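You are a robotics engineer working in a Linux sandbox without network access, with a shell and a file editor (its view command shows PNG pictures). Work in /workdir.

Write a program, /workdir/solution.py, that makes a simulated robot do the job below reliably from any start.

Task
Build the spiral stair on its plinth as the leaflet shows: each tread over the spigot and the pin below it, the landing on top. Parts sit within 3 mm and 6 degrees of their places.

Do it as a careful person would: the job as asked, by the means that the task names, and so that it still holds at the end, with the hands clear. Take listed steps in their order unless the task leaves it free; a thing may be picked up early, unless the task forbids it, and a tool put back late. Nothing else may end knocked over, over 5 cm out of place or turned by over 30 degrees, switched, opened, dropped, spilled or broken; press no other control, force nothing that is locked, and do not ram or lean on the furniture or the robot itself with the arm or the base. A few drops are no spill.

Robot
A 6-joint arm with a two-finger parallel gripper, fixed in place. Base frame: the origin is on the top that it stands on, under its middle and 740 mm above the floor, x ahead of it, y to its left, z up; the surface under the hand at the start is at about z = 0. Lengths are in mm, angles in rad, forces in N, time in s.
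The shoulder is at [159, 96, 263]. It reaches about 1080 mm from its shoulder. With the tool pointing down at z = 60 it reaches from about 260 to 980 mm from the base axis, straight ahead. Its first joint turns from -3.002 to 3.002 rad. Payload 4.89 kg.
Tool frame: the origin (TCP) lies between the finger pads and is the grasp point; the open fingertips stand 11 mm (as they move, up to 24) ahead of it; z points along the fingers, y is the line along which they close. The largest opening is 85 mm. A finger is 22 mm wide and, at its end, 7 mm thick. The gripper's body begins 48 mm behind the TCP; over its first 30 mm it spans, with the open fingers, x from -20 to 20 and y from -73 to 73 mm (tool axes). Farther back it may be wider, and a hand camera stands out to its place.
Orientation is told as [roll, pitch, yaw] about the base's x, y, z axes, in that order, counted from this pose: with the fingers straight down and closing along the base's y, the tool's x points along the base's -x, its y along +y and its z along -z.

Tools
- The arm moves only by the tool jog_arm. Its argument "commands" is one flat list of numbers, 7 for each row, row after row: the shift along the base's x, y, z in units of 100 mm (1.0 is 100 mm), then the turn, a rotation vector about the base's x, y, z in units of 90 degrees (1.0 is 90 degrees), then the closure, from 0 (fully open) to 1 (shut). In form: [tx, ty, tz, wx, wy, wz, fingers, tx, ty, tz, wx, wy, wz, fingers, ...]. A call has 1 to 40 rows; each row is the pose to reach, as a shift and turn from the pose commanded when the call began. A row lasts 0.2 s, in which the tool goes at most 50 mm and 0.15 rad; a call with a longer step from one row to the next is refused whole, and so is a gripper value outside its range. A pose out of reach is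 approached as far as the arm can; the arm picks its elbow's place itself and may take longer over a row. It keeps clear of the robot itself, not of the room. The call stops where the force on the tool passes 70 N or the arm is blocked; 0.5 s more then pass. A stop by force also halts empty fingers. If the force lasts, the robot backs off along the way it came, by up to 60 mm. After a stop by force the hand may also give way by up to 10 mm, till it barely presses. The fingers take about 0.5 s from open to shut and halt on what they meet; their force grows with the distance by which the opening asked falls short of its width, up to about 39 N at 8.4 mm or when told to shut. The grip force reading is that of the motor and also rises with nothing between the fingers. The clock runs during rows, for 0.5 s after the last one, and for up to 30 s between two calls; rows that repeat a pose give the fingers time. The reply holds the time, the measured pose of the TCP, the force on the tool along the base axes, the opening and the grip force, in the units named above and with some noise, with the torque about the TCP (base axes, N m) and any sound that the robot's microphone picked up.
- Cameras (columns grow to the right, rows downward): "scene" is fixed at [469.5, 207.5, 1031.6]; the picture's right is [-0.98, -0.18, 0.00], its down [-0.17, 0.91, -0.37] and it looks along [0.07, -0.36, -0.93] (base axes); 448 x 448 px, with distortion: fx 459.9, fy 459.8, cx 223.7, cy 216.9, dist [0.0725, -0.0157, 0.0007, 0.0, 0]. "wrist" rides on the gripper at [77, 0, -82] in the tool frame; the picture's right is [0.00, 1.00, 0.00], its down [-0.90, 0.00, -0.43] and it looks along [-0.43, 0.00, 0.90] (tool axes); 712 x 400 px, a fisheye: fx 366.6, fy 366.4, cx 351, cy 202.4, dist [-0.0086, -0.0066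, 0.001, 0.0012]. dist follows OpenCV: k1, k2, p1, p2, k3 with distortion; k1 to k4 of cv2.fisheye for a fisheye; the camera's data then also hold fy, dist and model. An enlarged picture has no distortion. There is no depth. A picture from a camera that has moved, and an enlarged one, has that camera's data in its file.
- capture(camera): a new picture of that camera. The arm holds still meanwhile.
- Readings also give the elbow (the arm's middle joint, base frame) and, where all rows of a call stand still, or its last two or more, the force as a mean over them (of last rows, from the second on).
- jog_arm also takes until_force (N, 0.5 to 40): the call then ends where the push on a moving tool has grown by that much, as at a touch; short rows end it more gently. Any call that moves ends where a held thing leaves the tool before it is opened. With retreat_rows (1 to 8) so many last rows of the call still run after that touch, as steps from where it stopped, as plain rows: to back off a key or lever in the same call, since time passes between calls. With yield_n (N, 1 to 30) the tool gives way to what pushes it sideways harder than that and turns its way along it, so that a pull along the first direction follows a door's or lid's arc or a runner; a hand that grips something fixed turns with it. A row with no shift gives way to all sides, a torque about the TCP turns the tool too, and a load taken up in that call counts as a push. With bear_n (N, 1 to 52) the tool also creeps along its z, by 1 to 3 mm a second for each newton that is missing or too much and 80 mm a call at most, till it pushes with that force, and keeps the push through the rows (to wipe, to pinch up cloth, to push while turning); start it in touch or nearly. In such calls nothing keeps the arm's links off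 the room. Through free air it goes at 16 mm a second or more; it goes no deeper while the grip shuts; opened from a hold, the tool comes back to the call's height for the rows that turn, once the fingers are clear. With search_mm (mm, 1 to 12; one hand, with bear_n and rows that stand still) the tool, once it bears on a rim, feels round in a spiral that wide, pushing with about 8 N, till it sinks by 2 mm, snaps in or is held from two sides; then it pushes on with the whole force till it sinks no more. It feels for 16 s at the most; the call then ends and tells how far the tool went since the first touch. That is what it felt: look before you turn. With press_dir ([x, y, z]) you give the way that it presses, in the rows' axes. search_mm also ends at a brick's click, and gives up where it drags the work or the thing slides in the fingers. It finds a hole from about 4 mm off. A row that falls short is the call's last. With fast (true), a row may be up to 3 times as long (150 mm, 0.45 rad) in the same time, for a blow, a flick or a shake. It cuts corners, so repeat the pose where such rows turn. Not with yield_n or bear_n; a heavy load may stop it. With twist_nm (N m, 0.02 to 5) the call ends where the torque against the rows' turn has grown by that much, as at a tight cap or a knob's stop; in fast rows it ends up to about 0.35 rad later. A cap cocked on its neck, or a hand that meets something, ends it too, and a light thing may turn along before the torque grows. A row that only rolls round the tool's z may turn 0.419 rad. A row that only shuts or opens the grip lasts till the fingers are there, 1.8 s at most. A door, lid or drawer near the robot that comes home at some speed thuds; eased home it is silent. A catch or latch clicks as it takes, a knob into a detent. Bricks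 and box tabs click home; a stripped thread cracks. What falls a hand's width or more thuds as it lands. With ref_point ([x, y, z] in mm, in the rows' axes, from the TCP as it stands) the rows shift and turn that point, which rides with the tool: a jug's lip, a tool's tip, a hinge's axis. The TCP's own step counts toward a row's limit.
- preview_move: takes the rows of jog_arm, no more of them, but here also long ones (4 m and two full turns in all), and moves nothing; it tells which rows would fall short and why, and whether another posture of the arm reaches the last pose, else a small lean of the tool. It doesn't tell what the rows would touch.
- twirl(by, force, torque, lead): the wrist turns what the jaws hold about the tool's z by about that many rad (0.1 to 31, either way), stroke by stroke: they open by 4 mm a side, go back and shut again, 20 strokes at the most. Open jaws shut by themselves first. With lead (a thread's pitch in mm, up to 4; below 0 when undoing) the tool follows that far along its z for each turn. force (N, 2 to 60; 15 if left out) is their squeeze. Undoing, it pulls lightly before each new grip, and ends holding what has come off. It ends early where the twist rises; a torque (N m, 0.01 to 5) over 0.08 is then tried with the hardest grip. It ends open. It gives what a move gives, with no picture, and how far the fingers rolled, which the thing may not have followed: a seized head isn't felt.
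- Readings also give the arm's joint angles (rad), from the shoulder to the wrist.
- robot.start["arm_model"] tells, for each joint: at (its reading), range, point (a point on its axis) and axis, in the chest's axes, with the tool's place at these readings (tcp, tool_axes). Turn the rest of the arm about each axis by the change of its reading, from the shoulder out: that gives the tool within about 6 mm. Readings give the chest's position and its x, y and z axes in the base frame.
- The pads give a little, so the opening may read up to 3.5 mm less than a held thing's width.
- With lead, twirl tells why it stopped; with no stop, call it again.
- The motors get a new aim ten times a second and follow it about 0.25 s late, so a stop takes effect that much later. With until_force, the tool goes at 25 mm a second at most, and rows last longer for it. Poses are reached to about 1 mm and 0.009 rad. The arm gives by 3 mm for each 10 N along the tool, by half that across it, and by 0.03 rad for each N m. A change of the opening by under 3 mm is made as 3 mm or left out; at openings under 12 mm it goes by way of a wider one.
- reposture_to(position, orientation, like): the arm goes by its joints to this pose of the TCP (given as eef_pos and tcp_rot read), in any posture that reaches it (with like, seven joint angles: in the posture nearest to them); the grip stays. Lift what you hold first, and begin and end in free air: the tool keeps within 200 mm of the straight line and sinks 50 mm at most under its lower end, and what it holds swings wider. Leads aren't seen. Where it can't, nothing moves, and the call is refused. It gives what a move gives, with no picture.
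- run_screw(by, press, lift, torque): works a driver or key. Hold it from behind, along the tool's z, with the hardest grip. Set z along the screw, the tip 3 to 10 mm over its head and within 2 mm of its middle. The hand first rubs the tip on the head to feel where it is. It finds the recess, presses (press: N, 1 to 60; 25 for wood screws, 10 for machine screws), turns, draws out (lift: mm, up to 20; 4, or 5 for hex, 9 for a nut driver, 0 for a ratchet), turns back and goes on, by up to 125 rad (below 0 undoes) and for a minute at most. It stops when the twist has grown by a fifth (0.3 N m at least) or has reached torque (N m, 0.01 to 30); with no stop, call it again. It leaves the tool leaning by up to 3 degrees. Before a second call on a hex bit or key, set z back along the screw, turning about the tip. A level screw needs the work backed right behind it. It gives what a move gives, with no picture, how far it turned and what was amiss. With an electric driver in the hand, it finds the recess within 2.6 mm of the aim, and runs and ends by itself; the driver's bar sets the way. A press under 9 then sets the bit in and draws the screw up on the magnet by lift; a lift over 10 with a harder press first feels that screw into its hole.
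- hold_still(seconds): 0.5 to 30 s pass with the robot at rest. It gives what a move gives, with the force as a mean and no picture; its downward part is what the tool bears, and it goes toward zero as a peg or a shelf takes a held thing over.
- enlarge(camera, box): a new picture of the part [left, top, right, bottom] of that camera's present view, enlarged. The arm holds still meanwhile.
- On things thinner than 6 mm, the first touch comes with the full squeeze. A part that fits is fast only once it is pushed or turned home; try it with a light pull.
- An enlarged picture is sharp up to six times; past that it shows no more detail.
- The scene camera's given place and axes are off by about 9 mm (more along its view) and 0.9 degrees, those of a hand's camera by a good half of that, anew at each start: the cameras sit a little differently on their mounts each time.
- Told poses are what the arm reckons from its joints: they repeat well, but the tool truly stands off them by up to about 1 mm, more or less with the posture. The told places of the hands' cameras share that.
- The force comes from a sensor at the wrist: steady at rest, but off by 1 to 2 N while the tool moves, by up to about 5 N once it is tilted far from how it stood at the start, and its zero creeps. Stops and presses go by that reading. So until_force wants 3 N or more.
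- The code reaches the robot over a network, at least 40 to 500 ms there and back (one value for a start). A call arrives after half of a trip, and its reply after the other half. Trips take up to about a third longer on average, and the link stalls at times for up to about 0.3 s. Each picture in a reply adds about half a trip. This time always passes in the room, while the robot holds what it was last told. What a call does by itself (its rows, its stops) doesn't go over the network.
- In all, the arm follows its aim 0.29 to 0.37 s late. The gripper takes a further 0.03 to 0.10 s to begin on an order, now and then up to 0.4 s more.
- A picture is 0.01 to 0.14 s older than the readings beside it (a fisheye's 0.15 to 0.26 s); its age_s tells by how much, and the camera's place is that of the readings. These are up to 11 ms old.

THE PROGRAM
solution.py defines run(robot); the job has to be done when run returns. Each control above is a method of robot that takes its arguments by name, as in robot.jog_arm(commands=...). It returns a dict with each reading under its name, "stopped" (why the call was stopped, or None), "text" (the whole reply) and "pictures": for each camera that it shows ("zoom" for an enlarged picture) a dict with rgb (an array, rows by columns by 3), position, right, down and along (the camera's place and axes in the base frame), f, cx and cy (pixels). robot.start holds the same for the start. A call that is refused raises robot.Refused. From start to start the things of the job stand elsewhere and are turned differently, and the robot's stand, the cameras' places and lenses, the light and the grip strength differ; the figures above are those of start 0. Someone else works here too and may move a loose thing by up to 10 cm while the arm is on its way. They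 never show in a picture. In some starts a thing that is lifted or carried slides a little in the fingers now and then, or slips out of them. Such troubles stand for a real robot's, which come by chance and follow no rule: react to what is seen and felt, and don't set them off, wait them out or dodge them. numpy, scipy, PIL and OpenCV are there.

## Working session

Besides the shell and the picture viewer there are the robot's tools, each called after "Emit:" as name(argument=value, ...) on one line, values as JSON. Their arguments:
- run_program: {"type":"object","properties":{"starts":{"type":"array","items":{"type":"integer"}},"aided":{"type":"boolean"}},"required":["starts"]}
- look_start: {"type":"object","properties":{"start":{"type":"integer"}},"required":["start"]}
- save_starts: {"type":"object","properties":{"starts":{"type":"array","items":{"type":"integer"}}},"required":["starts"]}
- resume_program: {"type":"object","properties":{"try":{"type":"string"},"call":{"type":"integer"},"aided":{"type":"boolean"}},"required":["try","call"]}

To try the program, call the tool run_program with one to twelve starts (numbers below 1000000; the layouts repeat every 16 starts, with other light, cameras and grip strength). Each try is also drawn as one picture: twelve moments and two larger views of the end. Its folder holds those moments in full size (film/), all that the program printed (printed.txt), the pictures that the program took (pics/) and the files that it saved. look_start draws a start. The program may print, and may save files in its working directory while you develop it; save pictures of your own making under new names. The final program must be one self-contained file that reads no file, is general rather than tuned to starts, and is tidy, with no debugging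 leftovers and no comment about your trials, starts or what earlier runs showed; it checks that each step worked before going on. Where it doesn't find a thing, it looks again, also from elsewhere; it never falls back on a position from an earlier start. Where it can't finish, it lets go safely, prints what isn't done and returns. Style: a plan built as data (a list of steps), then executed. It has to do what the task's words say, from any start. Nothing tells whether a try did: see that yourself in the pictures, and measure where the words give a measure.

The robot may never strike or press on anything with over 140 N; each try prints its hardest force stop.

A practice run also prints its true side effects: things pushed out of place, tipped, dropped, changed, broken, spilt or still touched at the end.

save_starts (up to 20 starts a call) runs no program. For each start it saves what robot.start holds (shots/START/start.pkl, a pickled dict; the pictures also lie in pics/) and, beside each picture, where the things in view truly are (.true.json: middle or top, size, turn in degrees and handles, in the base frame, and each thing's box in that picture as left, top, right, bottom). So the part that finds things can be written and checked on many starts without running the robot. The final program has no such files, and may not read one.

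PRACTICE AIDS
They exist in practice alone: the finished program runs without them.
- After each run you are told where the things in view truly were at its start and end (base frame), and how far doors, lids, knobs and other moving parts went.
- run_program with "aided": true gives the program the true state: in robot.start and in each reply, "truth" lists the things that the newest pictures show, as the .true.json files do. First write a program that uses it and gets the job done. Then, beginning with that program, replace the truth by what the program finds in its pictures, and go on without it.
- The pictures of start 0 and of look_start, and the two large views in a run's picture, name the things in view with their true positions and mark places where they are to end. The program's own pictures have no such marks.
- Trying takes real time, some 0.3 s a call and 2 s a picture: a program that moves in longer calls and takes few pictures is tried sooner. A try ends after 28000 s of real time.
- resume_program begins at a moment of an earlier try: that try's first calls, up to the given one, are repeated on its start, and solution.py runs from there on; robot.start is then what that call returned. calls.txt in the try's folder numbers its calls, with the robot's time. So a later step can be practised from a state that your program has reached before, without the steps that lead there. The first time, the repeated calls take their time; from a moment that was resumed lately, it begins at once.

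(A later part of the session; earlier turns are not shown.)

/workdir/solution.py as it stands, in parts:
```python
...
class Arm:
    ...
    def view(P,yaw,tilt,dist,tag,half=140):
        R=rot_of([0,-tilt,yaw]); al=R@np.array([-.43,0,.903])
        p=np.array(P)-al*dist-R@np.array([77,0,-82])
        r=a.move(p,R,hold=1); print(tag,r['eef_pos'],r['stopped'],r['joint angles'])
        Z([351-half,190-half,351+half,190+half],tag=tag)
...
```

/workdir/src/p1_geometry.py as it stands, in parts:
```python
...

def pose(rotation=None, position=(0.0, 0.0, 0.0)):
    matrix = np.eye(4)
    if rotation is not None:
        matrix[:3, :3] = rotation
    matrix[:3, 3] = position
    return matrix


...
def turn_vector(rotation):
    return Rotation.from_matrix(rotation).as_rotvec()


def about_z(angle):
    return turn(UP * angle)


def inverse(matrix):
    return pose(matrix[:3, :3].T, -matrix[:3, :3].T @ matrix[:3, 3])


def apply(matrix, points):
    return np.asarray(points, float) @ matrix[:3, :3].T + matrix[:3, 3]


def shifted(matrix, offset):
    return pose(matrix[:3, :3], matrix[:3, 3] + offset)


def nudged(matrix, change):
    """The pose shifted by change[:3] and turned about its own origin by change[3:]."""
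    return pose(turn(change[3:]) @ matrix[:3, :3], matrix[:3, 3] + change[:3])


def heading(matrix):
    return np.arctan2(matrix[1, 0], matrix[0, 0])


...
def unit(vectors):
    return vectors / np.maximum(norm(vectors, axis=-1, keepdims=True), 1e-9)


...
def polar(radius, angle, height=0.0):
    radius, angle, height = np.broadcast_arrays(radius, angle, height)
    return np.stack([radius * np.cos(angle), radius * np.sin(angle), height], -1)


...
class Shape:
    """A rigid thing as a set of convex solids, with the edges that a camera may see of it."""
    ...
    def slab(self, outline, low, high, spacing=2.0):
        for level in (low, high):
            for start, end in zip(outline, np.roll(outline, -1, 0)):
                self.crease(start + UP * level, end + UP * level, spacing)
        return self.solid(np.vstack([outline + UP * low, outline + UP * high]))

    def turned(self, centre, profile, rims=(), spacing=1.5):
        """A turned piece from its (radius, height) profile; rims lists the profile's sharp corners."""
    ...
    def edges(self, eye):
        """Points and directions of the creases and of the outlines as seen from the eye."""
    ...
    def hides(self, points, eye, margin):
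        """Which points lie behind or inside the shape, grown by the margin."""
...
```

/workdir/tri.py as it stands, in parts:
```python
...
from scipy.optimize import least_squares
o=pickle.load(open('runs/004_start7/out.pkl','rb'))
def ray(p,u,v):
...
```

View /workdir/pics/a.png

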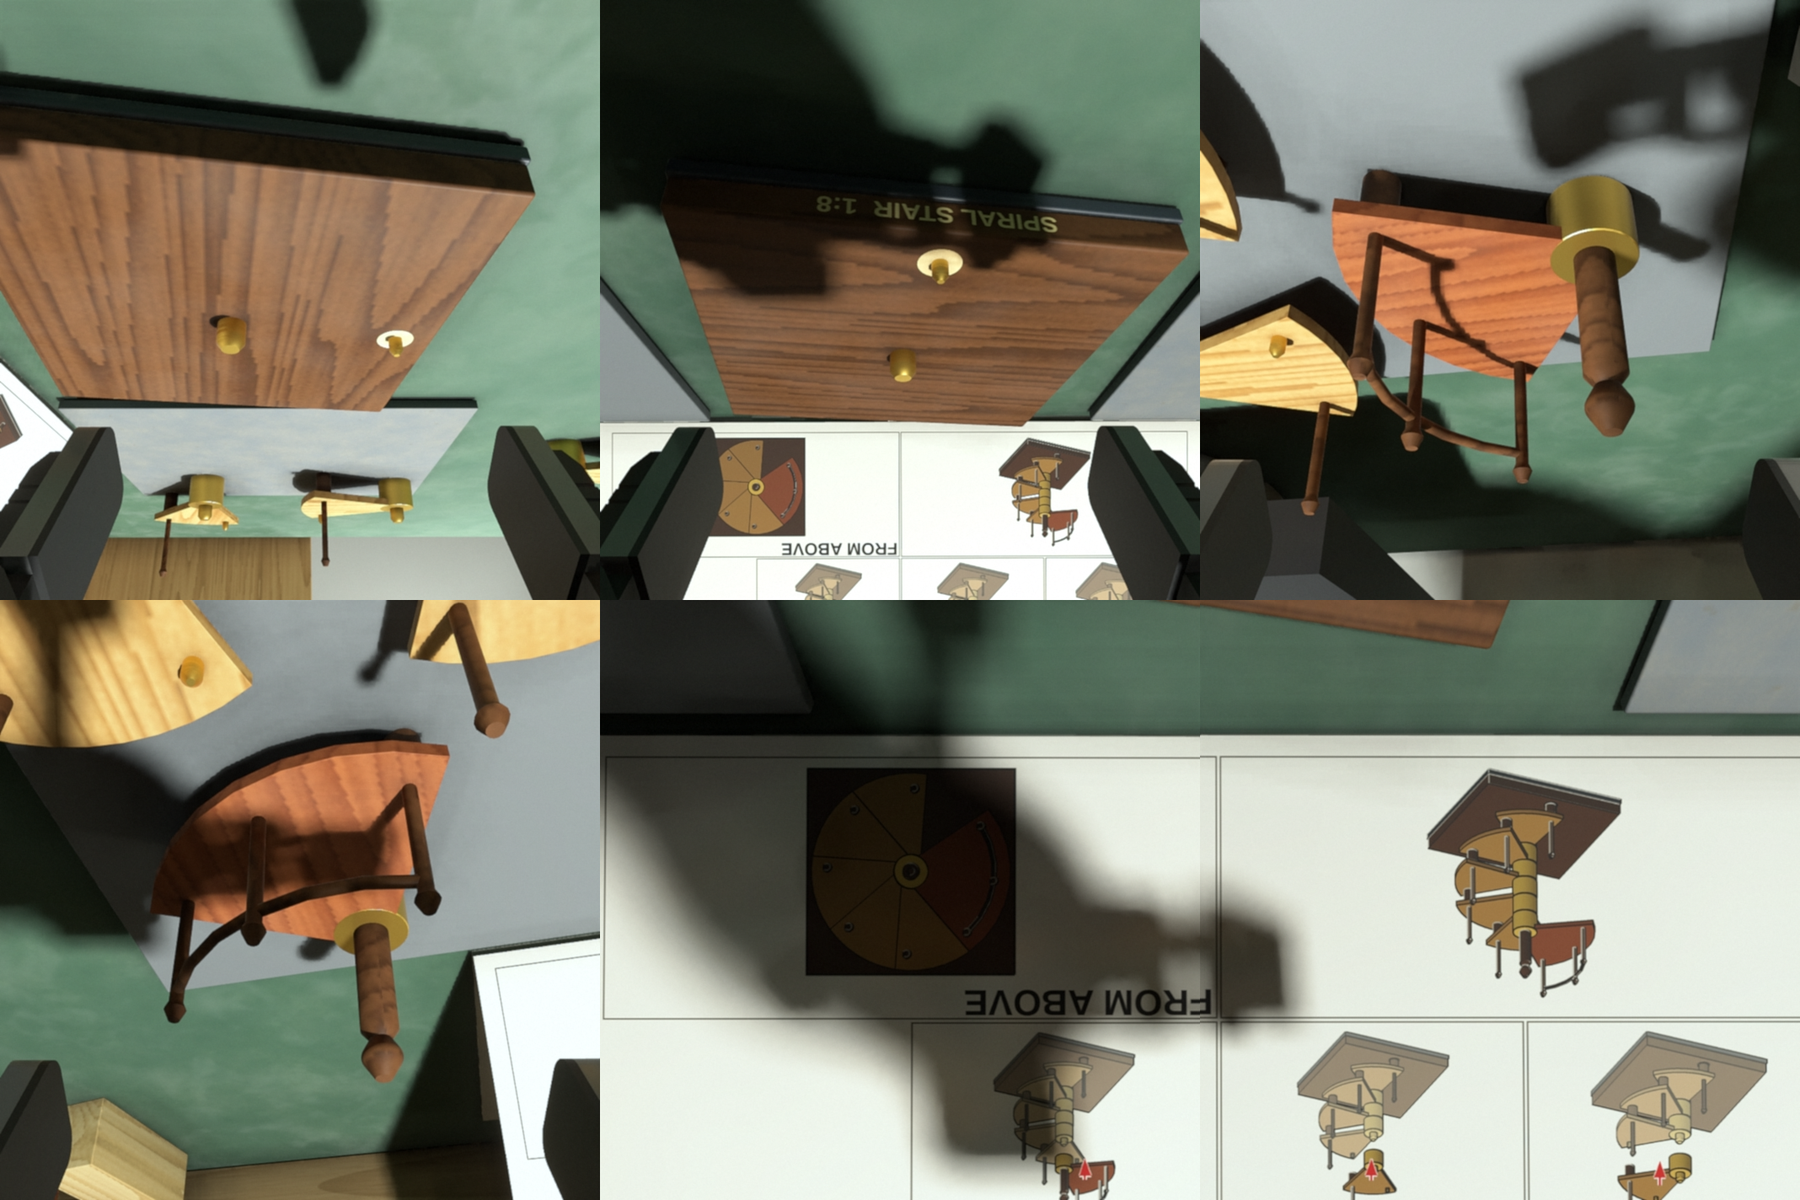

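```bash
cd /workdir; cat > src/p3_pictures.py <<'E'
# ---------------------------------------------------------------- pictures

class View:
    """A picture with its camera. `told` is the camera's pose as reported, `camera` the corrected one."""

    def __init__(self, picture, correction=np.eye(4)):
        self.rgb = np.asarray(picture["rgb"])
        axes = np.column_stack([picture["right"], picture["down"], picture["along"]])
        self.told = pose(Rotation.from_matrix(axes).as_matrix(), picture["position"])
        self.camera = self.told @ correction
        self.focal = float(picture["f"])
        self.centre = np.array([picture["cx"], picture["cy"]], float)
        self.lens = picture.get("model")
        self.distortion = picture.get("dist")
        self.blockers = []                   # (shape, pose) of things that stand in the way
        self._gradients = {}

    def pixels(self, local):
        """Pixels of points given in the camera's own axes."""
        if self.lens == "fisheye":
            radius = np.maximum(norm(local[..., :2], axis=-1, keepdims=True), 1e-9)
            angle = np.arctan2(radius, local[..., 2:])
            bend = np.polyval([*self.distortion[3::-1], 1.0], np.minimum(angle, 1.3) ** 2)
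            return self.centre + self.focal * local[..., :2] * angle * bend / radius
        flat = local[..., :2] / np.maximum(local[..., 2:], 1.0)
        if self.lens == "radial":
            square = np.minimum((flat ** 2).sum(-1, keepdims=True), 1.0)
            flat = flat * (1 + self.distortion[0] * square + self.distortion[1] * square ** 2)
        return self.centre + self.focal * flat

    def project(self, points):
        return self.pixels(apply(inverse(self.camera), points))

    def frames(self, pixels, border=4):
        return ((pixels > border) & (pixels < np.array(self.rgb.shape[1::-1]) - 1 - border)).all(-1)

    def shows(self, points):
        seen = self.frames(self.project(points))
        for shape, place in self.blockers:
            back = inverse(place)
            seen[seen] = ~shape.hides(apply(back, points[seen]), apply(back, self.camera[:3, 3]), 1.0)
        return seen

    def gradients(self, blur):
        """Gradients of brightness and of two colour ratios, alike in light and shade."""
        if blur not in self._gradients:
            logs = np.log(cv2.GaussianBlur(self.rgb.astype(np.float32), (0, 0), blur) + 14.0)
            mixed = cv2.transform(logs, np.array([[0.33, 0.33, 0.33], [2.0, -2.0, 0.0], [0.0, 1.5, -1.5]]))
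            self._gradients[blur] = [cv2.Sobel(mixed, cv2.CV_32F, *way, scale=blur / 8) for way in ((1, 0), (0, 1))]
        return self._gradients[blur]

    def visible_edges(self, shape, place):
        """The shape's visible edge points (own axes), their pixels and the edges' normals there."""
        eye = apply(inverse(place), self.camera[:3, 3])
        points, directions = shape.edges(eye)
        seen = self.shows(apply(place, points))
        seen[seen] = ~shape.hides(points[seen], eye, -0.15)
        points, directions = points[seen], directions[seen]
        pixels = self.project(apply(place, points))
        along = unit(self.project(apply(place, points + 0.1 * directions)) - pixels)
        return points, pixels, along[:, ::-1] * [1, -1]

    def match(self, shape, place, reach):
        """Pairs each visible edge point with the likeliest edge in the picture within `reach` pixels."""
        points, pixels, normals = self.visible_edges(shape, place)
        if not len(points):
            return points, pixels, normals, np.zeros(0)
        blur = 1.0 if reach < 10 else 1.8
        offsets = np.arange(-np.ceil(reach) - 1, np.ceil(reach) + 2)
        spots = pixels[:, None] + offsets[:, None] * normals[:, None]
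        by_x, by_y = (sample(image, spots) for image in self.gradients(blur))
        nx, ny = normals.T[:, :, None, None]
        across, along = norm(by_x * nx + by_y * ny, axis=2), norm(by_y * nx - by_x * ny, axis=2)
        before, here, after = across[:, :-2], across[:, 1:-1], across[:, 2:]
        strength = np.maximum(here - 2.0 * along[:, 1:-1] - 0.012, 0.0) * (here >= before) * (here > after)
        quality = strength / (strength + 0.03)
        best = (quality * np.exp(-0.7 * (offsets[1:-1] / reach) ** 2)).argmax(1)
        at = np.arange(len(points)), best
        fine = 0.5 * (after[at] - before[at]) / np.maximum(2 * here[at] - before[at] - after[at], 1e-6)
        found = pixels + (offsets[1:-1][best] + np.clip(fine, -0.5, 0.5))[:, None] * normals
        return points, found, normals, quality[at]

    def support(self, shape, place):
        """The share of the shape's visible edges that the picture bears out, and their number."""
        quality = self.match(shape, place, 1.0)[3]
        return (np.minimum(quality / 0.3, 1.0).mean() if len(quality) else 0.0), len(quality)


def sample(image, spots):
    return cv2.remap(image, np.clip(spots, -9999, 9999).astype(np.float32), None, cv2.INTER_LINEAR)


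def fit_edges(layout, spread, reaches):
    """Least-squares fit of a few numbers to the edges in some views.

    layout(numbers) gives (view, shape, pose) triples; `spread` is how far from zero each number is expected.
    """
    spread = np.asarray(spread, float)
    numbers = np.zeros(len(spread))
    for reach in reaches:
        matches = [view.match(shape, place, reach) for view, shape, place in layout(numbers * spread)]
        quality = np.concatenate([match[3] for match in matches])

        def misses(trial):
            return np.concatenate([((view.project(apply(place, points)) - found) * normals).sum(1)
                                   for (view, _, place), (points, found, normals, _)
                                   in zip(layout(trial * spread), matches)])

        miss = misses(numbers)
        slopes = np.column_stack([(misses(numbers + step) - miss) * 100 for step in np.eye(len(spread)) / 100])
        change = np.zeros(len(spread))
        for scale in np.maximum(reach * np.array([0.6, 0.4, 0.3, 0.2, 0.2]), 0.6):
            weights = quality / (1 + ((miss + slopes @ change) / scale) ** 2) ** 2 / (3 * scale) ** 2
            change = -np.linalg.solve(slopes.T * weights @ slopes + np.eye(len(spread)),
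                                      slopes.T @ (weights * miss) + numbers)
        numbers += change
    return numbers * spread
E
cat > dev.py <<'E'
import glob,pickle,json,sys,time
from PIL import Image
for f in sorted(glob.glob('/workdir/src/p*.py')): exec(compile(open(f).read(),f,'exec'))
np.set_printoptions(precision=2,suppress=True,linewidth=160)
def overlay(view,items,gain=1.0):
    im=(255*(view.rgb/255.)**gain).astype(np.uint8).copy()
    for shape,place in items:
        _,px,_=view.visible_edges(shape,place); q=view.match(shape,place,1.0)[3]
        for (u,v),k in zip(px,q): cv2.circle(im,(int(round(u*16)),int(round(v*16))),14,(0,255,255) if k>.15 else (255,0,255),-1,cv2.LINE_AA,4)
    return im
def montage(ims,path,cols=2,width=1500):
    h=max(i.shape[0] for i in ims);w=max(i.shape[1] for i in ims)
    M=Image.new('RGB',(w*cols,h*((len(ims)+cols-1)//cols)))
    for k,i in enumerate(ims): M.paste(Image.fromarray(i),(k%cols*w,k//cols*h))
    if M.width>width: M=M.resize((width,M.height*width//M.width),Image.LANCZOS)
    M.save(path)
E
cat > shapefit.py <<'E'
from dev import *
from scipy.spatial import cKDTree
O=np.zeros(3); rad=np.radians
def tread(p):
    s=Shape('t')
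    s.turned(O,[(p['hr'],0),(p['hr'],p['H'])],(0,1))
    s.turned(O,[(p['sr'],p['H']),(p['sr'],p['s1']),(p['st'],p['s2'])],(0,2))
    s.slab(np.vstack([[p['ax'],0,0],polar(p['R'],np.linspace(-rad(p['a']),rad(p['a']),9))]),p['p0'],p['p1'])
    s.turned(polar(p['pr'],rad(p['pa'])),[(p['nr'],p['p1']),(p['nr'],p['n1']),(p['nt'],p['n2'])],(0,2),1)
    b=polar(p['br'],rad(p['ba']))
    s.turned(b,[(p['bw'],p['p1']),(p['bw'],p['k0'])],(0,))
    s.turned(b,[(p['bw'],p['k0']),(p['kr'],p['k1']),(p['kt'],p['k2'])],(2,),1)
    s.turned(polar(p['fR'],rad(p['fa'])),[(p['fr'],0),(p['fr'],p['p0'])],(0,))
    return s
def landing(p):
    s=Shape('t')
    s.turned(O,[(p['hr'],0),(p['hr'],p['H'])],(0,1))
    s.turned(O,[(p['sr'],p['H']),(p['sr'],p['s1']),(p['st'],p['s2'])],(0,))
    s.turned(O,[(p['st'],p['s2']),(p['nr'],p['n1']),(p['nt'],p['n2'])],(2,))
    s.slab(np.vstack([[p['ax'],0,0],polar(p['R'],np.linspace(-rad(p['a']),rad(p['a']),9))]),p['p0'],p['p1'])
    for k in ('ba','bb','bc'):
        b=polar(p['br'],rad(p[k]))
        s.turned(b,[(p['bw'],p['p1']),(p['bw'],p['k0'])],(0,))
        s.turned(b,[(p['bw'],p['k0']),(p['kr'],p['k1']),(p['kt'],p['k2'])],(2,),1)
    s.turned(polar(p['br'],rad(p['fa'])),[(p['fr'],0),(p['fr'],p['p0'])],(0,))
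    return s
def plinth(p):
    s=Shape('p'); H=p['H']
    s.slab(polar(p['w']*2**.5,rad([45,135,225,315])),p['p0'],H,3)
    s.turned(O,[(p['sr'],H),(p['sr'],p['s1']),(p['st'],p['s2'])],(0,2),1)
    c=polar(p['pr'],rad(p['pa']))
    s.turned(c,[(p['nr'],p['wh']),(p['nr'],p['n1']),(p['nt'],p['n2'])],(0,2),1)
    s.turned(c,[(p['wr'],H-1),(p['wr'],p['wh'])],(1,),1)
    return s
def run(jobs,name):
    # jobs: (builder, params, pose, views)
    corr=np.zeros(6)
    for J in jobs:
        J['keys']=list(J['p'])
    def lay(x):
        C=nudged(np.eye(4),x[:6])
        return [(v,J['b'](J['p']),v.camera@inverse(v.camera@C)@nudged(J['T'],x[6+6*i:12+6*i])) for i,J in enumerate(jobs) for v in J['v']]
    shp=[J['b'](J['p']) for J in jobs]
    def lay(x):
        C=nudged(np.eye(4),x[:6])
        return [(v,shp[i],v.camera@inverse(v.camera@C)@nudged(J['T'],x[6+6*i:12+6*i])) for i,J in enumerate(jobs) for v in J['v']]
    def commit(x):
        for i,J in enumerate(jobs):
            J['T']=nudged(J['T'],x[6+6*i:12+6*i])
            for v in J['v']: v.camera=v.camera@nudged(np.eye(4),x[:6])
    commit(fit_edges(lay,[6,6,6,.01,.01,.01]+[3,3,1,.003,.003,.03]*len(jobs),[50,40,30,30,20,20,12,12,8,8]))
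    for reach in (12,9,6,6,4,4,3,2,2):
        shp=[J['b'](J['p']) for J in jobs]
        M=[[v.match(s,J['T'],reach) for v in J['v']] for s,J in zip(shp,jobs)]
        n0=6+6*len(jobs)
        def res(x):
            out=[];k=n0+1
            for i,J in enumerate(jobs):
                d=x[k:k+len(J['keys'])];k+=len(d)
                s=J['b']({a:J['p'][a]+e for a,e in zip(J['keys'],d)}) if d.any() else None
                T=nudged(J['T'],x[6+6*i:12+6*i])
                for v,(P,F,N,Q) in zip(J['v'],M[i]):
                    if s:
                        E=s.edges(apply(inverse(J['T']),v.camera[:3,3]))[0]; dd,ii=cKDTree(E).query(P); P=np.where((dd<.01)[:,None],E[ii],P)
                    px=v.pixels(apply(inverse(v.camera@nudged(np.eye(4),x[:6]))@T,P))
                    out.append(((v.centre+(px-v.centre)*(1+x[n0])-F)*N).sum(1))
            return np.concatenate(out)
        sp=np.array([6,6,6,.01,.01,.01]+[3,3,.001,.0001,.0001,.03]*len(jobs)+[FS]+[1]*sum(len(J['keys']) for J in jobs))
        r=res(sp*0);Jc=np.column_stack([(res(e*sp*1e-3)-r)*1e3 for e in np.eye(len(sp))]);Q=np.concatenate([m[3] for mm in M for m in mm]);d=sp*0
        for it in range(5):
            w=Q/(1+((r+Jc@d)/max(.7,reach*.3))**2)**2
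            d=-np.linalg.solve(Jc.T*w@Jc+np.eye(len(sp))*3,Jc.T@(w*r))
        d*=sp;commit(d);k=n0+1
        for J in jobs:
            for v in J['v']: v.focal*=1+d[n0]
            for a in J['keys']: J['p'][a]+=d[k];k+=1
        print(reach,np.median(abs(r[Q>.3])),d[n0])
    ims=[]
    for J in jobs:
        print({k:round(float(v),2) for k,v in J['p'].items()}); print(J['T'][:3,3],np.degrees(heading(J['T'])))
        print([round(v.support(J['b'](J['p']),J['T'])[0],2) for v in J['v']])
        ims+=[overlay(v,[(J['b'](J['p']),J['T'])]) for v in J['v']]
    v=jobs[0]['v'][0];C=inverse(v.told)@v.camera;print('corr',C[:3,3],np.degrees(turn_vector(C[:3,:3])))
    return ims
FS=float(sys.argv[1])
def at(c,yaw,z,off): return pose(about_z(rad(yaw)),np.array([*c,z])-polar(off,rad(yaw)))
o=pickle.load(open('runs/004_start7/out.pkl','rb'))
a=run([dict(b=tread,p=dict(hr=15,H=24,sr=6,s1=33,st=4,s2=36,ax=0,R=86,a=29,p0=18,p1=23.9,pr=74,pa=22,nr=3.3,n1=29,nt=1.3,n2=32,br=74,ba=-22,bw=2.5,k0=68,kr=3.8,k1=71,kt=2,k2=75,fr=8,fR=74,fa=-22),T=at((716,-4),174,0,35.5),v=[View(x[2]) for x in o[:9]])],'t')
o=pickle.load(open('runs/005_start15/out.pkl','rb'))
b=run([dict(b=plinth,p=dict(H=22,w=90,p0=8,sr=6,s1=31,st=4,s2=34,pr=74,pa=0,nr=3.3,wh=22.3,n1=27,nt=1.3,n2=30,wr=8.5),T=at((511,-269),82,0,0),v=[View(x[2]) for x in o[:8]]),
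 dict(b=landing,p=dict(hr=15,H=24,sr=6,s1=70,st=4,s2=74,ax=0,R=86,a=44,p0=18,p1=23.9,nr=7,n1=80,nt=2.5,n2=87,br=74,ba=-37,bb=0,bc=37,bw=2.5,k0=68,kr=3.8,k1=71,kt=2,k2=75,fr=8,fa=-37),T=at((238,-309),94,8,35.5),v=[View(x[2]) for x in o[8:16]])],'l')
montage([a[1],a[5],a[8],b[2],b[10],b[13]],'pics/a.png',3,1800)
E
time python shapefit.py 0.01;python shapefit.py 0.000001
```

```text
12 1.7995733636333395 0.002114775158018715
9 0.9426761365180998 0.0023990581681499787
6 0.8252000714617258 -0.0007004395420160909
6 0.636638292714661 -0.0027574543895995587
4 0.6024533188175123 -0.001997416267639885
4 0.5876789545791389 -0.0010223241315722715
3 0.5765592651666056 -0.0021433759068392923
2 0.5428421943283162 -0.0030201323244849706
2 0.5260337927381938 -0.0012444209393676086
{'hr': 15.16, 'H': 24.27, 'sr': 6.06, 's1': 33.36, 'st': 3.84, 's2': 36.52, 'ax': -18.99, 'R': 88.08, 'a': 29.03, 'p0': 23.79, 'p1': 23.81, 'pr': 73.77, 'pa': 22.47, 'nr': 3.04, 'n1': 29.29, 'nt': 1.21, 'n2': 31.99, 'br': 73.86, 'ba': -22.38, 'bw': 2.4, 'k0': 68.94, 'kr': 3.75, 'k1': 72.06, 'kt': 1.97, 'k2': 76.1, 'fr': 6.79, 'fR': 74.4, 'fa': -22.51}
[753.68  -7.23   0.28] 174.56535581139866
[np.float64(0.73), np.float64(0.78), np.float64(0.75), np.float64(0.77), np.float64(0.73), np.float64(0.66), np.float64(0.82), np.float64(0.74), np.float64(0.19)]
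corr [ 7.29 -3.1   5.86] [ 0.02  0.3  -0.09]
12 1.636346605162652 -0.016830600695910462
9 1.0711808811022956 0.0021113361312917506
6 0.8046580069831308 0.0015340166987543639
6 0.7793800635509324 0.0009139969931930869
4 0.6236116137413714 0.0014314866619610424
4 0.5596137772644778 0.0005382392522707914
3 0.4599772250033703 0.0009868297611647242
2 0.3886649656844793 0.0009272380253792497
2 0.37778631240951316 0.0007725039134605311
{'H': 21.58, 'w': 88.09, 'p0': 8.09, 'sr': 5.68, 's1': 30.72, 'st': 3.96, 's2': 34.32, 'pr': 71.5, 'pa': -0.17, 'nr': 5.31, 'wh': 22.29, 'n1': 24.81, 'nt': 1.78, 'n2': 30.23, 'wr': 5.3}
[ 510.89 -269.42   -0.36] 82.02461485748086
[np.float64(0.81), np.float64(0.65), np.float64(0.82), np.float64(0.83), np.float64(0.82), np.float64(0.78), np.float64(0.79), np.float64(0.59)]
{'hr': 13.96, 'H': 25.09, 'sr': 6.24, 's1': 72.04, 'st': 5.63, 's2': 75.03, 'ax': 2.35, 'R': 84.71, 'a': 44.87, 'p0': 18.11, 'p1': 25.21, 'nr': 6.92, 'n1': 78.64, 'nt': 0.71, 'n2': 88.56, 'br': 72.14, 'ba': -36.35, 'bb': -0.33, 'bc': 36.59, 'bw': 2.7, 'k0': 67.08, 'kr': 2.74, 'k1': 70.36, 'kt': 2.72, 'k2': 74.31, 'fr': 6.61, 'fa': -37.34}
[ 241.81 -342.25    8.3 ] 97.68771359983943
[np.float64(0.13), np.float64(0.09), np.float64(0.11), np.float64(0.12), np.float64(0.1), np.float64(0.1), np.float64(0.18), np.float64(0.16)]
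corr [-1.34  0.56 -3.51] [0.45 0.12 0.25]
12 1.7995733636333395 1.6963119023449796e-10
9 0.9431554171330511 3.0041372294392223e-10
6 0.827743491071833 1.5572452831903489e-10
6 0.6487130736344631 -1.4788665776521892e-12
4 0.5986653822755119 -6.575789922651869e-11
4 0.5905910562443769 -7.843816128050261e-11
3 0.5802970536010617 -9.273448791492231e-11
2 0.5486819548587899 -1.1697331311421134e-10
2 0.5433500470707785 -1.4553325530043765e-10
{'hr': 15.1, 'H': 24.24, 'sr': 6.04, 's1': 33.36, 'st': 3.84, 's2': 36.46, 'ax': -18.98, 'R': 87.93, 'a': 29.04, 'p0': 23.76, 'p1': 23.76, 'pr': 73.63, 'pa': 22.48, 'nr': 3.03, 'n1': 29.26, 'nt': 1.21, 'n2': 31.97, 'br': 73.78, 'ba': -22.41, 'bw': 2.4, 'k0': 68.81, 'kr': 3.74, 'k1': 71.99, 'kt': 1.98, 'k2': 76.04, 'fr': 6.78, 'fR': 74.24, 'fa': -22.52}
[753.6   -7.17   0.28] 174.64454576407562
[np.float64(0.73), np.float64(0.77), np.float64(0.74), np.float64(0.77), np.float64(0.76), np.float64(0.67), np.float64(0.79), np.float64(0.69), np.float64(0.25)]
corr [ 7.2  -3.28  4.64] [-0.03  0.32 -0.17]
12 1.636346605162652 -2.833623911138284e-09
9 1.0702647560501193 -1.67213352876206e-09
6 0.8013267123043168 -1.0070753996965573e-09
6 0.6783137406554154 -8.157770261087627e-10
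4 0.5847483087073094 -3.8790199456612487e-10
4 0.5232824953671565 -3.846322270781286e-10
3 0.4523388166058062 -1.6489585964645055e-10
2 0.39146365473863864 -6.718351904429869e-11
2 0.3734974749900736 -6.114950411229246e-11
{'H': 21.51, 'w': 87.9, 'p0': 9.32, 'sr': 5.7, 's1': 30.84, 'st': 3.91, 's2': 34.41, 'pr': 71.24, 'pa': -0.2, 'nr': 5.31, 'wh': 22.39, 'n1': 25.7, 'nt': 1.6, 'n2': 29.62, 'wr': 5.3}
[ 510.94 -269.35   -0.36] 82.18753981176835
[np.float64(0.82), np.float64(0.67), np.float64(0.84), np.float64(0.84), np.float64(0.84), np.float64(0.77), np.float64(0.73), np.float64(0.69)]
{'hr': 14.7, 'H': 25.78, 'sr': 5.94, 's1': 72.18, 'st': 5.38, 's2': 75.03, 'ax': 2.67, 'R': 84.25, 'a': 45.07, 'p0': 19.02, 'p1': 25.73, 'nr': 6.42, 'n1': 78.39, 'nt': -0.01, 'n2': 88.47, 'br': 71.52, 'ba': -36.62, 'bb': -0.16, 'bc': 36.93, 'bw': 2.54, 'k0': 66.94, 'kr': 2.37, 'k1': 70.14, 'kt': 2.3, 'k2': 74.47, 'fr': 6.16, 'fa': -37.39}
[ 242.47 -341.89    8.3 ] 98.25621413205917
[np.float64(0.14), np.float64(0.07), np.float64(0.12), np.float64(0.12), np.float64(0.09), np.float64(0.12), np.float64(0.17), np.float64(0.15)]
corr [-1.67  0.24 -4.37] [0.34 0.21 0.12]
real	0m10.025s
user	0m12.510s
sys	0m0.491s
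```

View /workdir/pics/a.png

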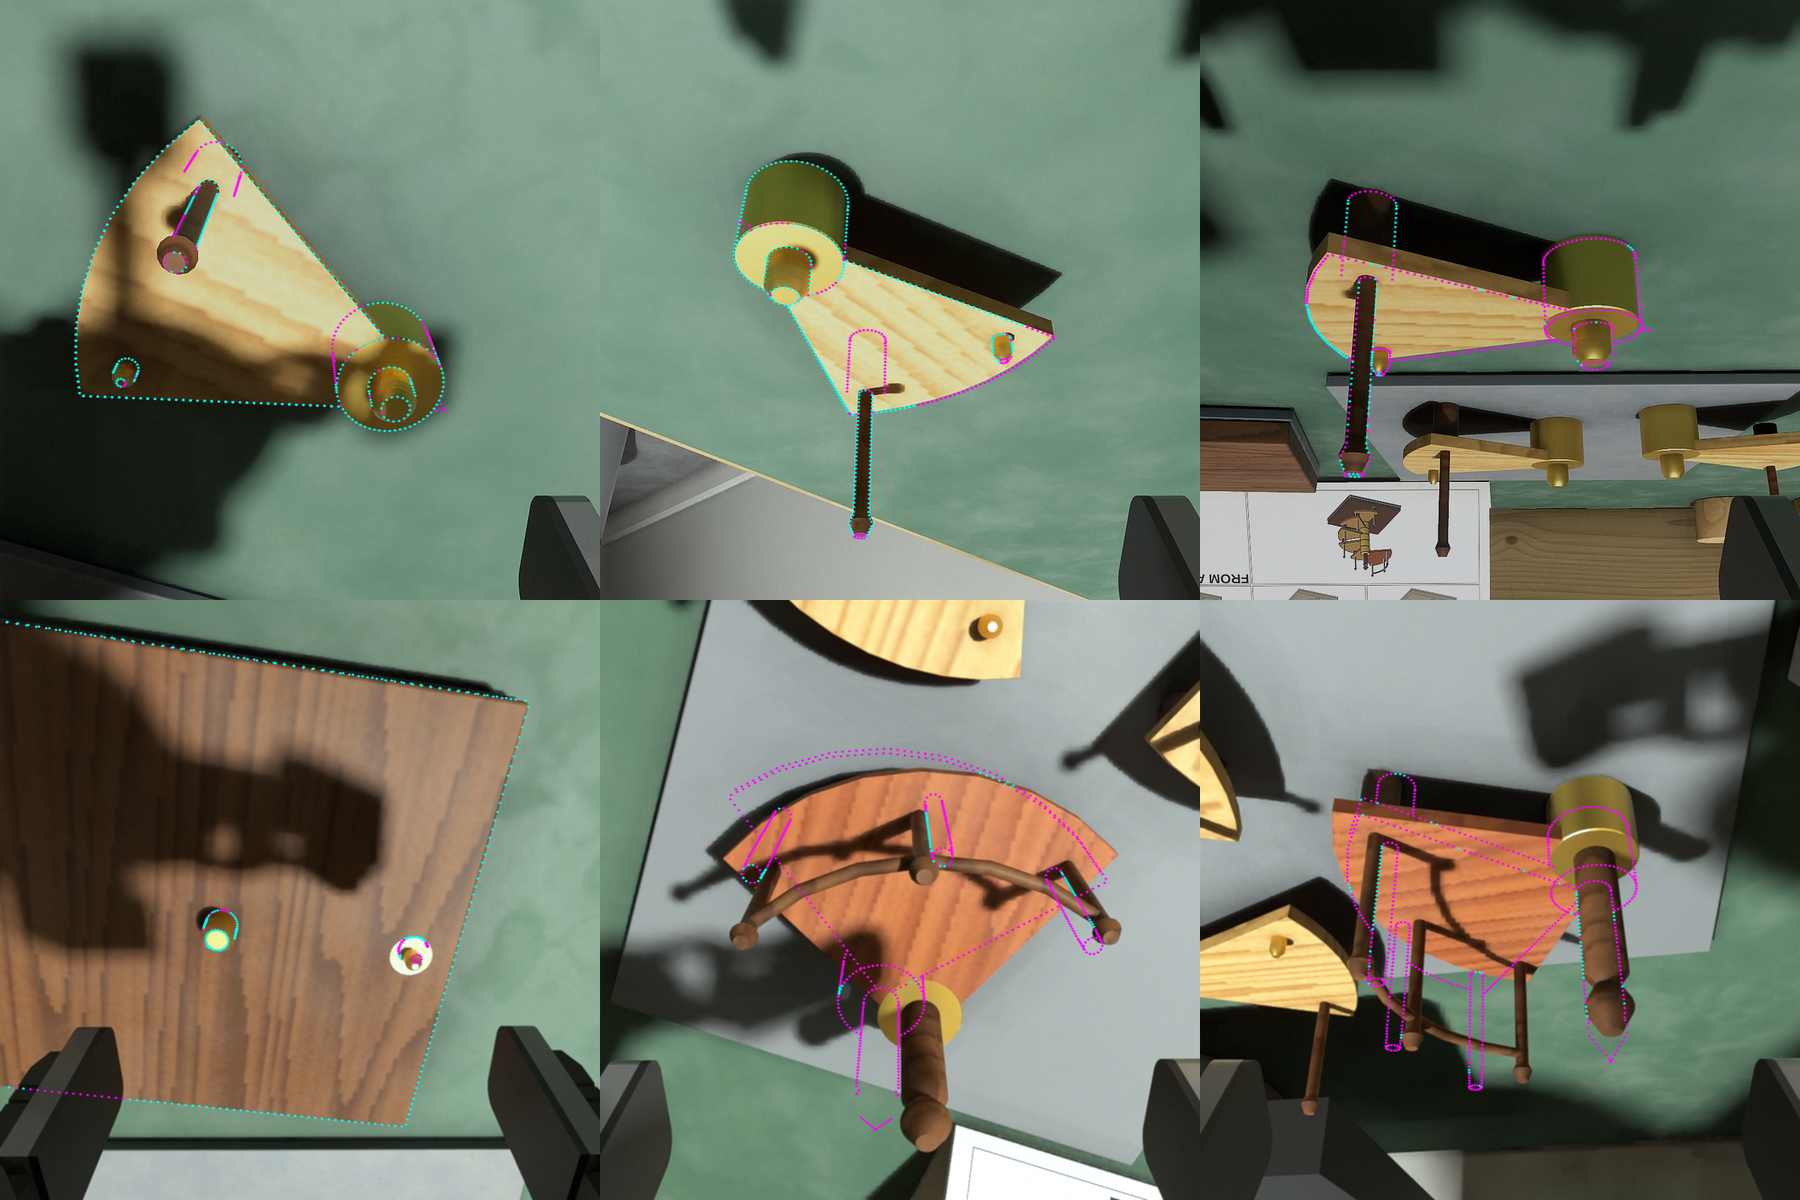

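```bash
cd /workdir; python - <<'E'
s=open('shapefit.py').read()
s=s.replace("np.vstack([[p['ax'],0,0],polar(p['R'],np.linspace(-rad(p['a']),rad(p['a']),9))])","np.vstack([[7,-p['y0'],0],polar(p['R'],np.linspace(-rad(p['a']),rad(p['a']),9)),[7,p['y0'],0]])",1)
s=s.replace("np.vstack([[p['ax'],0,0],polar(p['R'],np.linspace(-rad(p['a']),rad(p['a']),9))])","np.vstack([polar(13,rad(p['i0'])),polar(p['R'],np.linspace(-rad(p['a']),rad(p['a2']),9)),polar(13,rad(p['i1']))])",1)
s=s.replace("ax=0,R=86,a=29","y0=11,R=86,a=29").replace("ax=0,R=86,a=44","i0=-55,i1=90,a2=64,R=86,a=29").replace("ba=-37,bb=0,bc=37","ba=-22.5,bb=17.5,bc=57.5").replace("fa=-37","fa=-22.5").replace("at((238,-309),94,8,35.5)","at((238,-309),94,8,35.5)@pose(None,[0,-17.8,0])")
s=s.replace("pr=74","pr=73").replace("br=74","br=73").replace("fr=8","fr=7").replace("nr=3.3","nr=3")
s=s.replace("        M=[[v.match","""        if reach<9:
            for s_,J in zip(shp,jobs):
                for v in J['v']:
                    d=fit_edges(lambda x:[(v,s_,shifted(J['T'],x))],[.3]*3,[reach,reach]); v.camera=shifted(v.camera,-d)
        M=[[v.match""")
s=s.replace("(12,9,6,6,4,4,3,2,2)","(9,6,6,4,4,3,3,2,2,2)")
s=s.replace("        r=res(sp*0)","""        kk=n0+1
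        for J in jobs:
            for a in J['keys']:
                if a in('R','w'): sp[kk]=1e-3
                kk+=1
        r=res(sp*0)""").replace("[round(v.support(J['b'](J['p']),J['T'])[0],2) for v in J['v']]","np.array([v.support(J['b'](J['p']),J['T'])[0] for v in J['v']])").replace("        print(reach,","        if reach==2: print(reach,")
open('shapefit.py','w').write(s)
E
python shapefit.py 0.000001; python shapefit.py 0.01
```

```text
2 0.27681792058137944 -2.141162914843363e-11
2 0.27060711953770755 -1.2615244874761859e-11
2 0.2707498950090088 -1.6172488215652673e-11
{'hr': 14.77, 'H': 24.1, 'sr': 5.91, 's1': 32.74, 'st': 3.77, 's2': 36.05, 'y0': 11.33, 'R': 86.0, 'a': 29.04, 'p0': 17.99, 'p1': 23.68, 'pr': 72.02, 'pa': 22.5, 'nr': 2.93, 'n1': 29.14, 'nt': 1.16, 'n2': 31.67, 'br': 72.02, 'ba': -22.38, 'bw': 2.34, 'k0': 67.92, 'kr': 3.67, 'k1': 70.89, 'kt': 1.96, 'k2': 74.85, 'fr': 6.66, 'fR': 71.87, 'fa': -22.25}
[752.73  -7.32  -0.42] 174.21443448366048
[0.86 0.87 0.89 0.91 0.9  0.93 0.93 0.87 0.91]
corr [ 7.68 -3.33  9.79] [0.04 0.08 0.24]
2 0.2802975486401934 5.622245613195167e-10
2 0.27024531805876006 4.662749150826915e-10
2 0.26832824634306013 3.769547873963702e-10
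{'H': 21.73, 'w': 90.0, 'p0': 8.06, 'sr': 5.82, 's1': 32.12, 'st': 3.92, 's2': 35.14, 'pr': 72.72, 'pa': -2.49, 'nr': 2.65, 'wh': 22.97, 'n1': 28.36, 'nt': 1.44, 'n2': 30.89, 'wr': 8.33}
[ 511.16 -270.15   -0.85] 82.33114418468838
[0.9  0.79 0.91 0.87 0.88 0.92 0.8  0.67]
{'hr': 14.7, 'H': 24.36, 'sr': 6.75, 's1': 68.52, 'st': 3.74, 's2': 72.4, 'i0': -59.94, 'i1': 94.67, 'a2': 63.85, 'R': 86.0, 'a': 29.29, 'p0': 17.82, 'p1': 23.88, 'nr': 7.51, 'n1': 79.64, 'nt': 3.11, 'n2': 87.49, 'br': 72.21, 'ba': -22.66, 'bb': 17.79, 'bc': 57.79, 'bw': 2.24, 'k0': 68.41, 'kr': 3.52, 'k1': 71.38, 'kt': 2.04, 'k2': 75.06, 'fr': 5.98, 'fa': -22.89}
[ 257.99 -343.19    8.02] 94.74154734823074
[0.84 0.85 0.76 0.78 0.77 0.78 0.86 0.82]
corr [-1.64  0.28 -8.71] [0.33 0.27 0.02]
2 0.28075752260346293 4.9390183517172073e-05
2 0.27116997660454933 9.826367789397158e-05
2 0.2693271241433647 -1.357215167541974e-05
{'hr': 14.77, 'H': 24.09, 'sr': 5.91, 's1': 32.73, 'st': 3.77, 's2': 36.05, 'y0': 11.33, 'R': 86.0, 'a': 29.04, 'p0': 17.99, 'p1': 23.68, 'pr': 72.02, 'pa': 22.5, 'nr': 2.93, 'n1': 29.13, 'nt': 1.16, 'n2': 31.67, 'br': 72.02, 'ba': -22.38, 'bw': 2.34, 'k0': 67.9, 'kr': 3.67, 'k1': 70.88, 'kt': 1.96, 'k2': 74.84, 'fr': 6.66, 'fR': 71.87, 'fa': -22.26}
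[752.73  -7.32  -0.42] 174.2162744530043
[0.86 0.87 0.89 0.91 0.9  0.93 0.93 0.88 0.91]
corr [ 7.68 -3.33  9.97] [0.04 0.08 0.25]
2 0.28847261683480374 -0.000497462200455901
2 0.2821389644588852 -0.0005566120303534962
2 0.2806845811315027 -0.0005752029345580819
{'H': 21.57, 'w': 90.0, 'p0': 7.76, 'sr': 5.83, 's1': 31.45, 'st': 3.95, 's2': 35.23, 'pr': 72.57, 'pa': -2.46, 'nr': 2.65, 'wh': 23.12, 'n1': 28.52, 'nt': 1.42, 'n2': 30.93, 'wr': 8.31}
[ 511.21 -270.08   -0.85] 82.34290201624451
[0.77 0.89 0.9  0.87 0.84 0.92 0.79 0.67]
{'hr': 14.7, 'H': 24.31, 'sr': 6.76, 's1': 68.53, 'st': 3.77, 's2': 72.38, 'i0': -59.85, 'i1': 94.48, 'a2': 63.8, 'R': 86.0, 'a': 29.34, 'p0': 17.75, 'p1': 23.81, 'nr': 7.51, 'n1': 79.69, 'nt': 3.09, 'n2': 87.59, 'br': 72.24, 'ba': -22.73, 'bb': 17.76, 'bc': 57.76, 'bw': 2.25, 'k0': 68.48, 'kr': 3.53, 'k1': 71.41, 'kt': 2.04, 'k2': 75.11, 'fr': 5.97, 'fa': -22.94}
[ 257.97 -343.22    8.02] 94.78759278785901
[0.84 0.85 0.78 0.79 0.76 0.79 0.86 0.82]
corr [ -1.69   0.4  -10.24] [0.35 0.28 0.02]
```

View /workdir/pics/a.png

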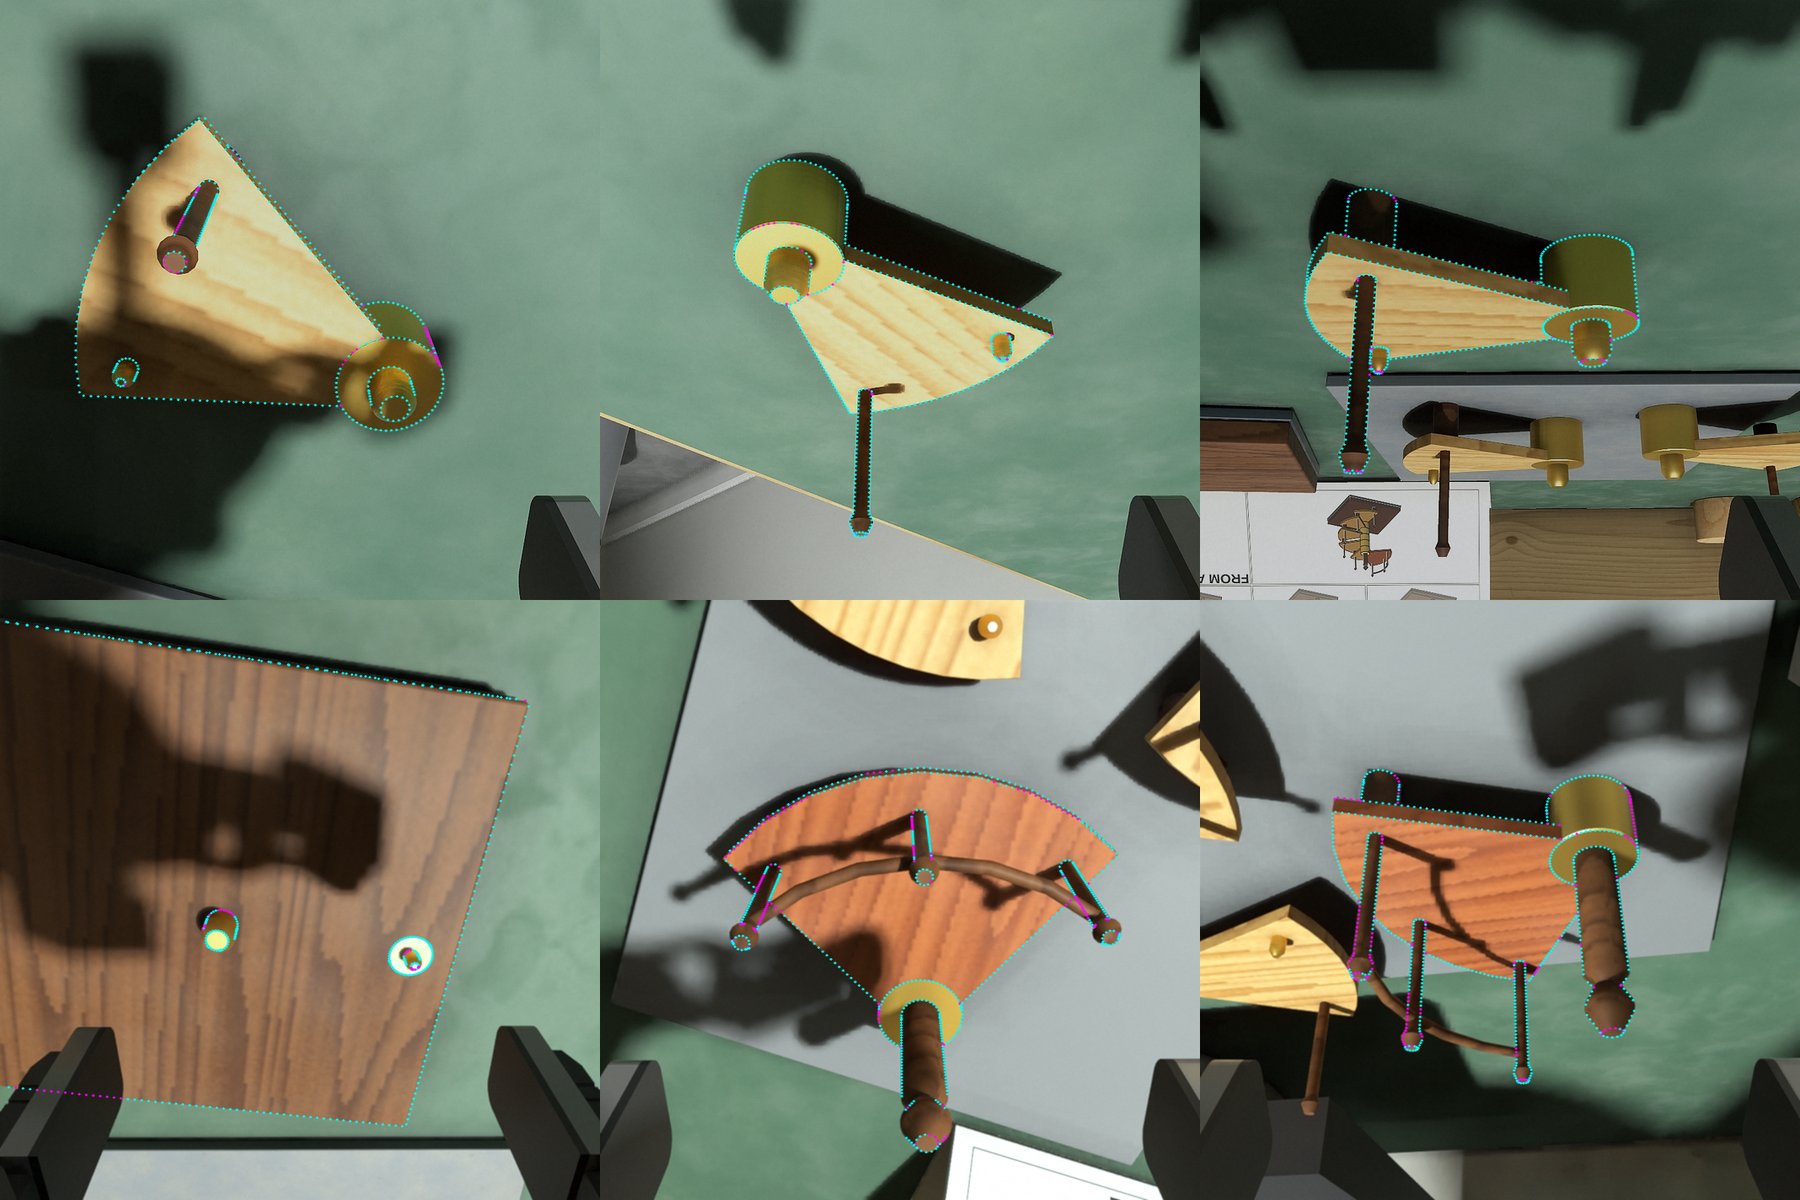

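```bash
cd /workdir; sed -i "s/if a in('R','w')/if a=='R' or (a=='pr' and 'w' in J['keys'])/; s/s2=34,pr=73,pa=0/s2=34,pr=72,pa=-2.5/" shapefit.py; python shapefit.py 0.000001 | grep -A2 "'w'"; cat > t1.py <<'E'
from dev import *
ims=[]
for s in range(16):
    d=pickle.load(open(f'shots/{s}/start.pkl','rb')); m=d['arm_model']
    rs=[]
    for t in json.load(open(f'shots/{s}/pics/000_scene.true.json'))['things']:
        if t['name'] in('stair tread','stair landing'):
            h=np.array(t['centre'])-about_z(np.radians(t['yaw']))@[35.5,17.8*('land' in t['name']),0]
            rs.append(norm(h[:2]-m['point'][0][:2]))
    print(s,m['point'][0],m['range'][0],np.round(rs), round(d['joint angles'][6]-d['joint angles'][0],2))
    if s in (3,4,5,6,8,10,11,12,14):
        im=cv2.GaussianBlur(d['pictures']['scene']['rgb'].astype(np.float32),(0,0),.8); L=np.log(im+6)
        a=L[...,0]-L[...,1]; b=L[...,1]-L[...,2]
        ims.append(np.clip(np.dstack([128+a*300,60+b*250,0*a]),0,255).astype(np.uint8))
montage(ims,'pics/a.png',3)
E
python t1.py
```

```text
{'H': 22.01, 'w': 88.86, 'p0': 8.47, 'sr': 5.79, 's1': 31.97, 'st': 4.01, 's2': 34.88, 'pr': 72.0, 'pa': -2.53, 'nr': 2.63, 'wh': 22.97, 'n1': 28.22, 'nt': 1.47, 'n2': 30.83, 'wr': 8.24}
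[ 511.02 -269.73   -0.69] 82.32093136568338
[0.86 0.9  0.91 0.9  0.91 0.87 0.8  0.69]
0 [60.0, 0.0, 0.0] [-2.96706, 2.96706] [690. 719. 837. 301. 209. 419.] 0.0
1 [60.0, 0.0, 0.0] [-2.96706, 2.96706] [802. 657. 823. 299. 203. 399.] 0.0
2 [60.0, 0.0, 0.0] [-2.96706, 2.96706] [805. 636. 767. 312. 209. 418.] 0.0
3 [60.0, 0.0, 0.0] [-2.96706, 2.96706] [304. 346. 362. 744. 859. 934.] -0.0
4 [60.0, 0.0, 0.0] [-2.96706, 2.96706] [268. 345. 400. 739. 852. 823.] 0.0
5 [60.0, 0.0, 0.0] [-2.96706, 2.96706] [754. 687. 768. 277. 170. 323.] -0.0
6 [60.0, 0.0, 0.0] [-2.96706, 2.96706] [292. 377. 480. 755. 869. 886.] 0.0
7 [60.0, 0.0, 0.0] [-2.96706, 2.96706] [722. 691. 772. 301. 209. 340.] 0.0
8 [60.0, 0.0, 0.0] [-2.96706, 2.96706] [273. 378. 457. 771. 859. 912.] 0.0
9 [60.0, 0.0, 0.0] [-2.96706, 2.96706] [783. 664. 762. 341. 247. 407.] 0.0
10 [60.0, 0.0, 0.0] [-2.96706, 2.96706] [279. 393. 469. 747. 841. 928.] 0.0
11 [60.0, 0.0, 0.0] [-2.96706, 2.96706] [290. 378. 412. 774. 870. 937.] 0.0
12 [60.0, 0.0, 0.0] [-2.96706, 2.96706] [812. 671. 814. 360. 247. 448.] 0.0
13 [60.0, 0.0, 0.0] [-2.96706, 2.96706] [213. 336. 371. 706. 821. 867.] 0.0
14 [60.0, 0.0, 0.0] [-2.96706, 2.96706] [751. 671. 864. 329. 247. 449.] 0.0
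15 [60.0, 0.0, 0.0] [-2.96706, 2.96706] [772. 677. 811. 301. 209. 396.] 0.0
```

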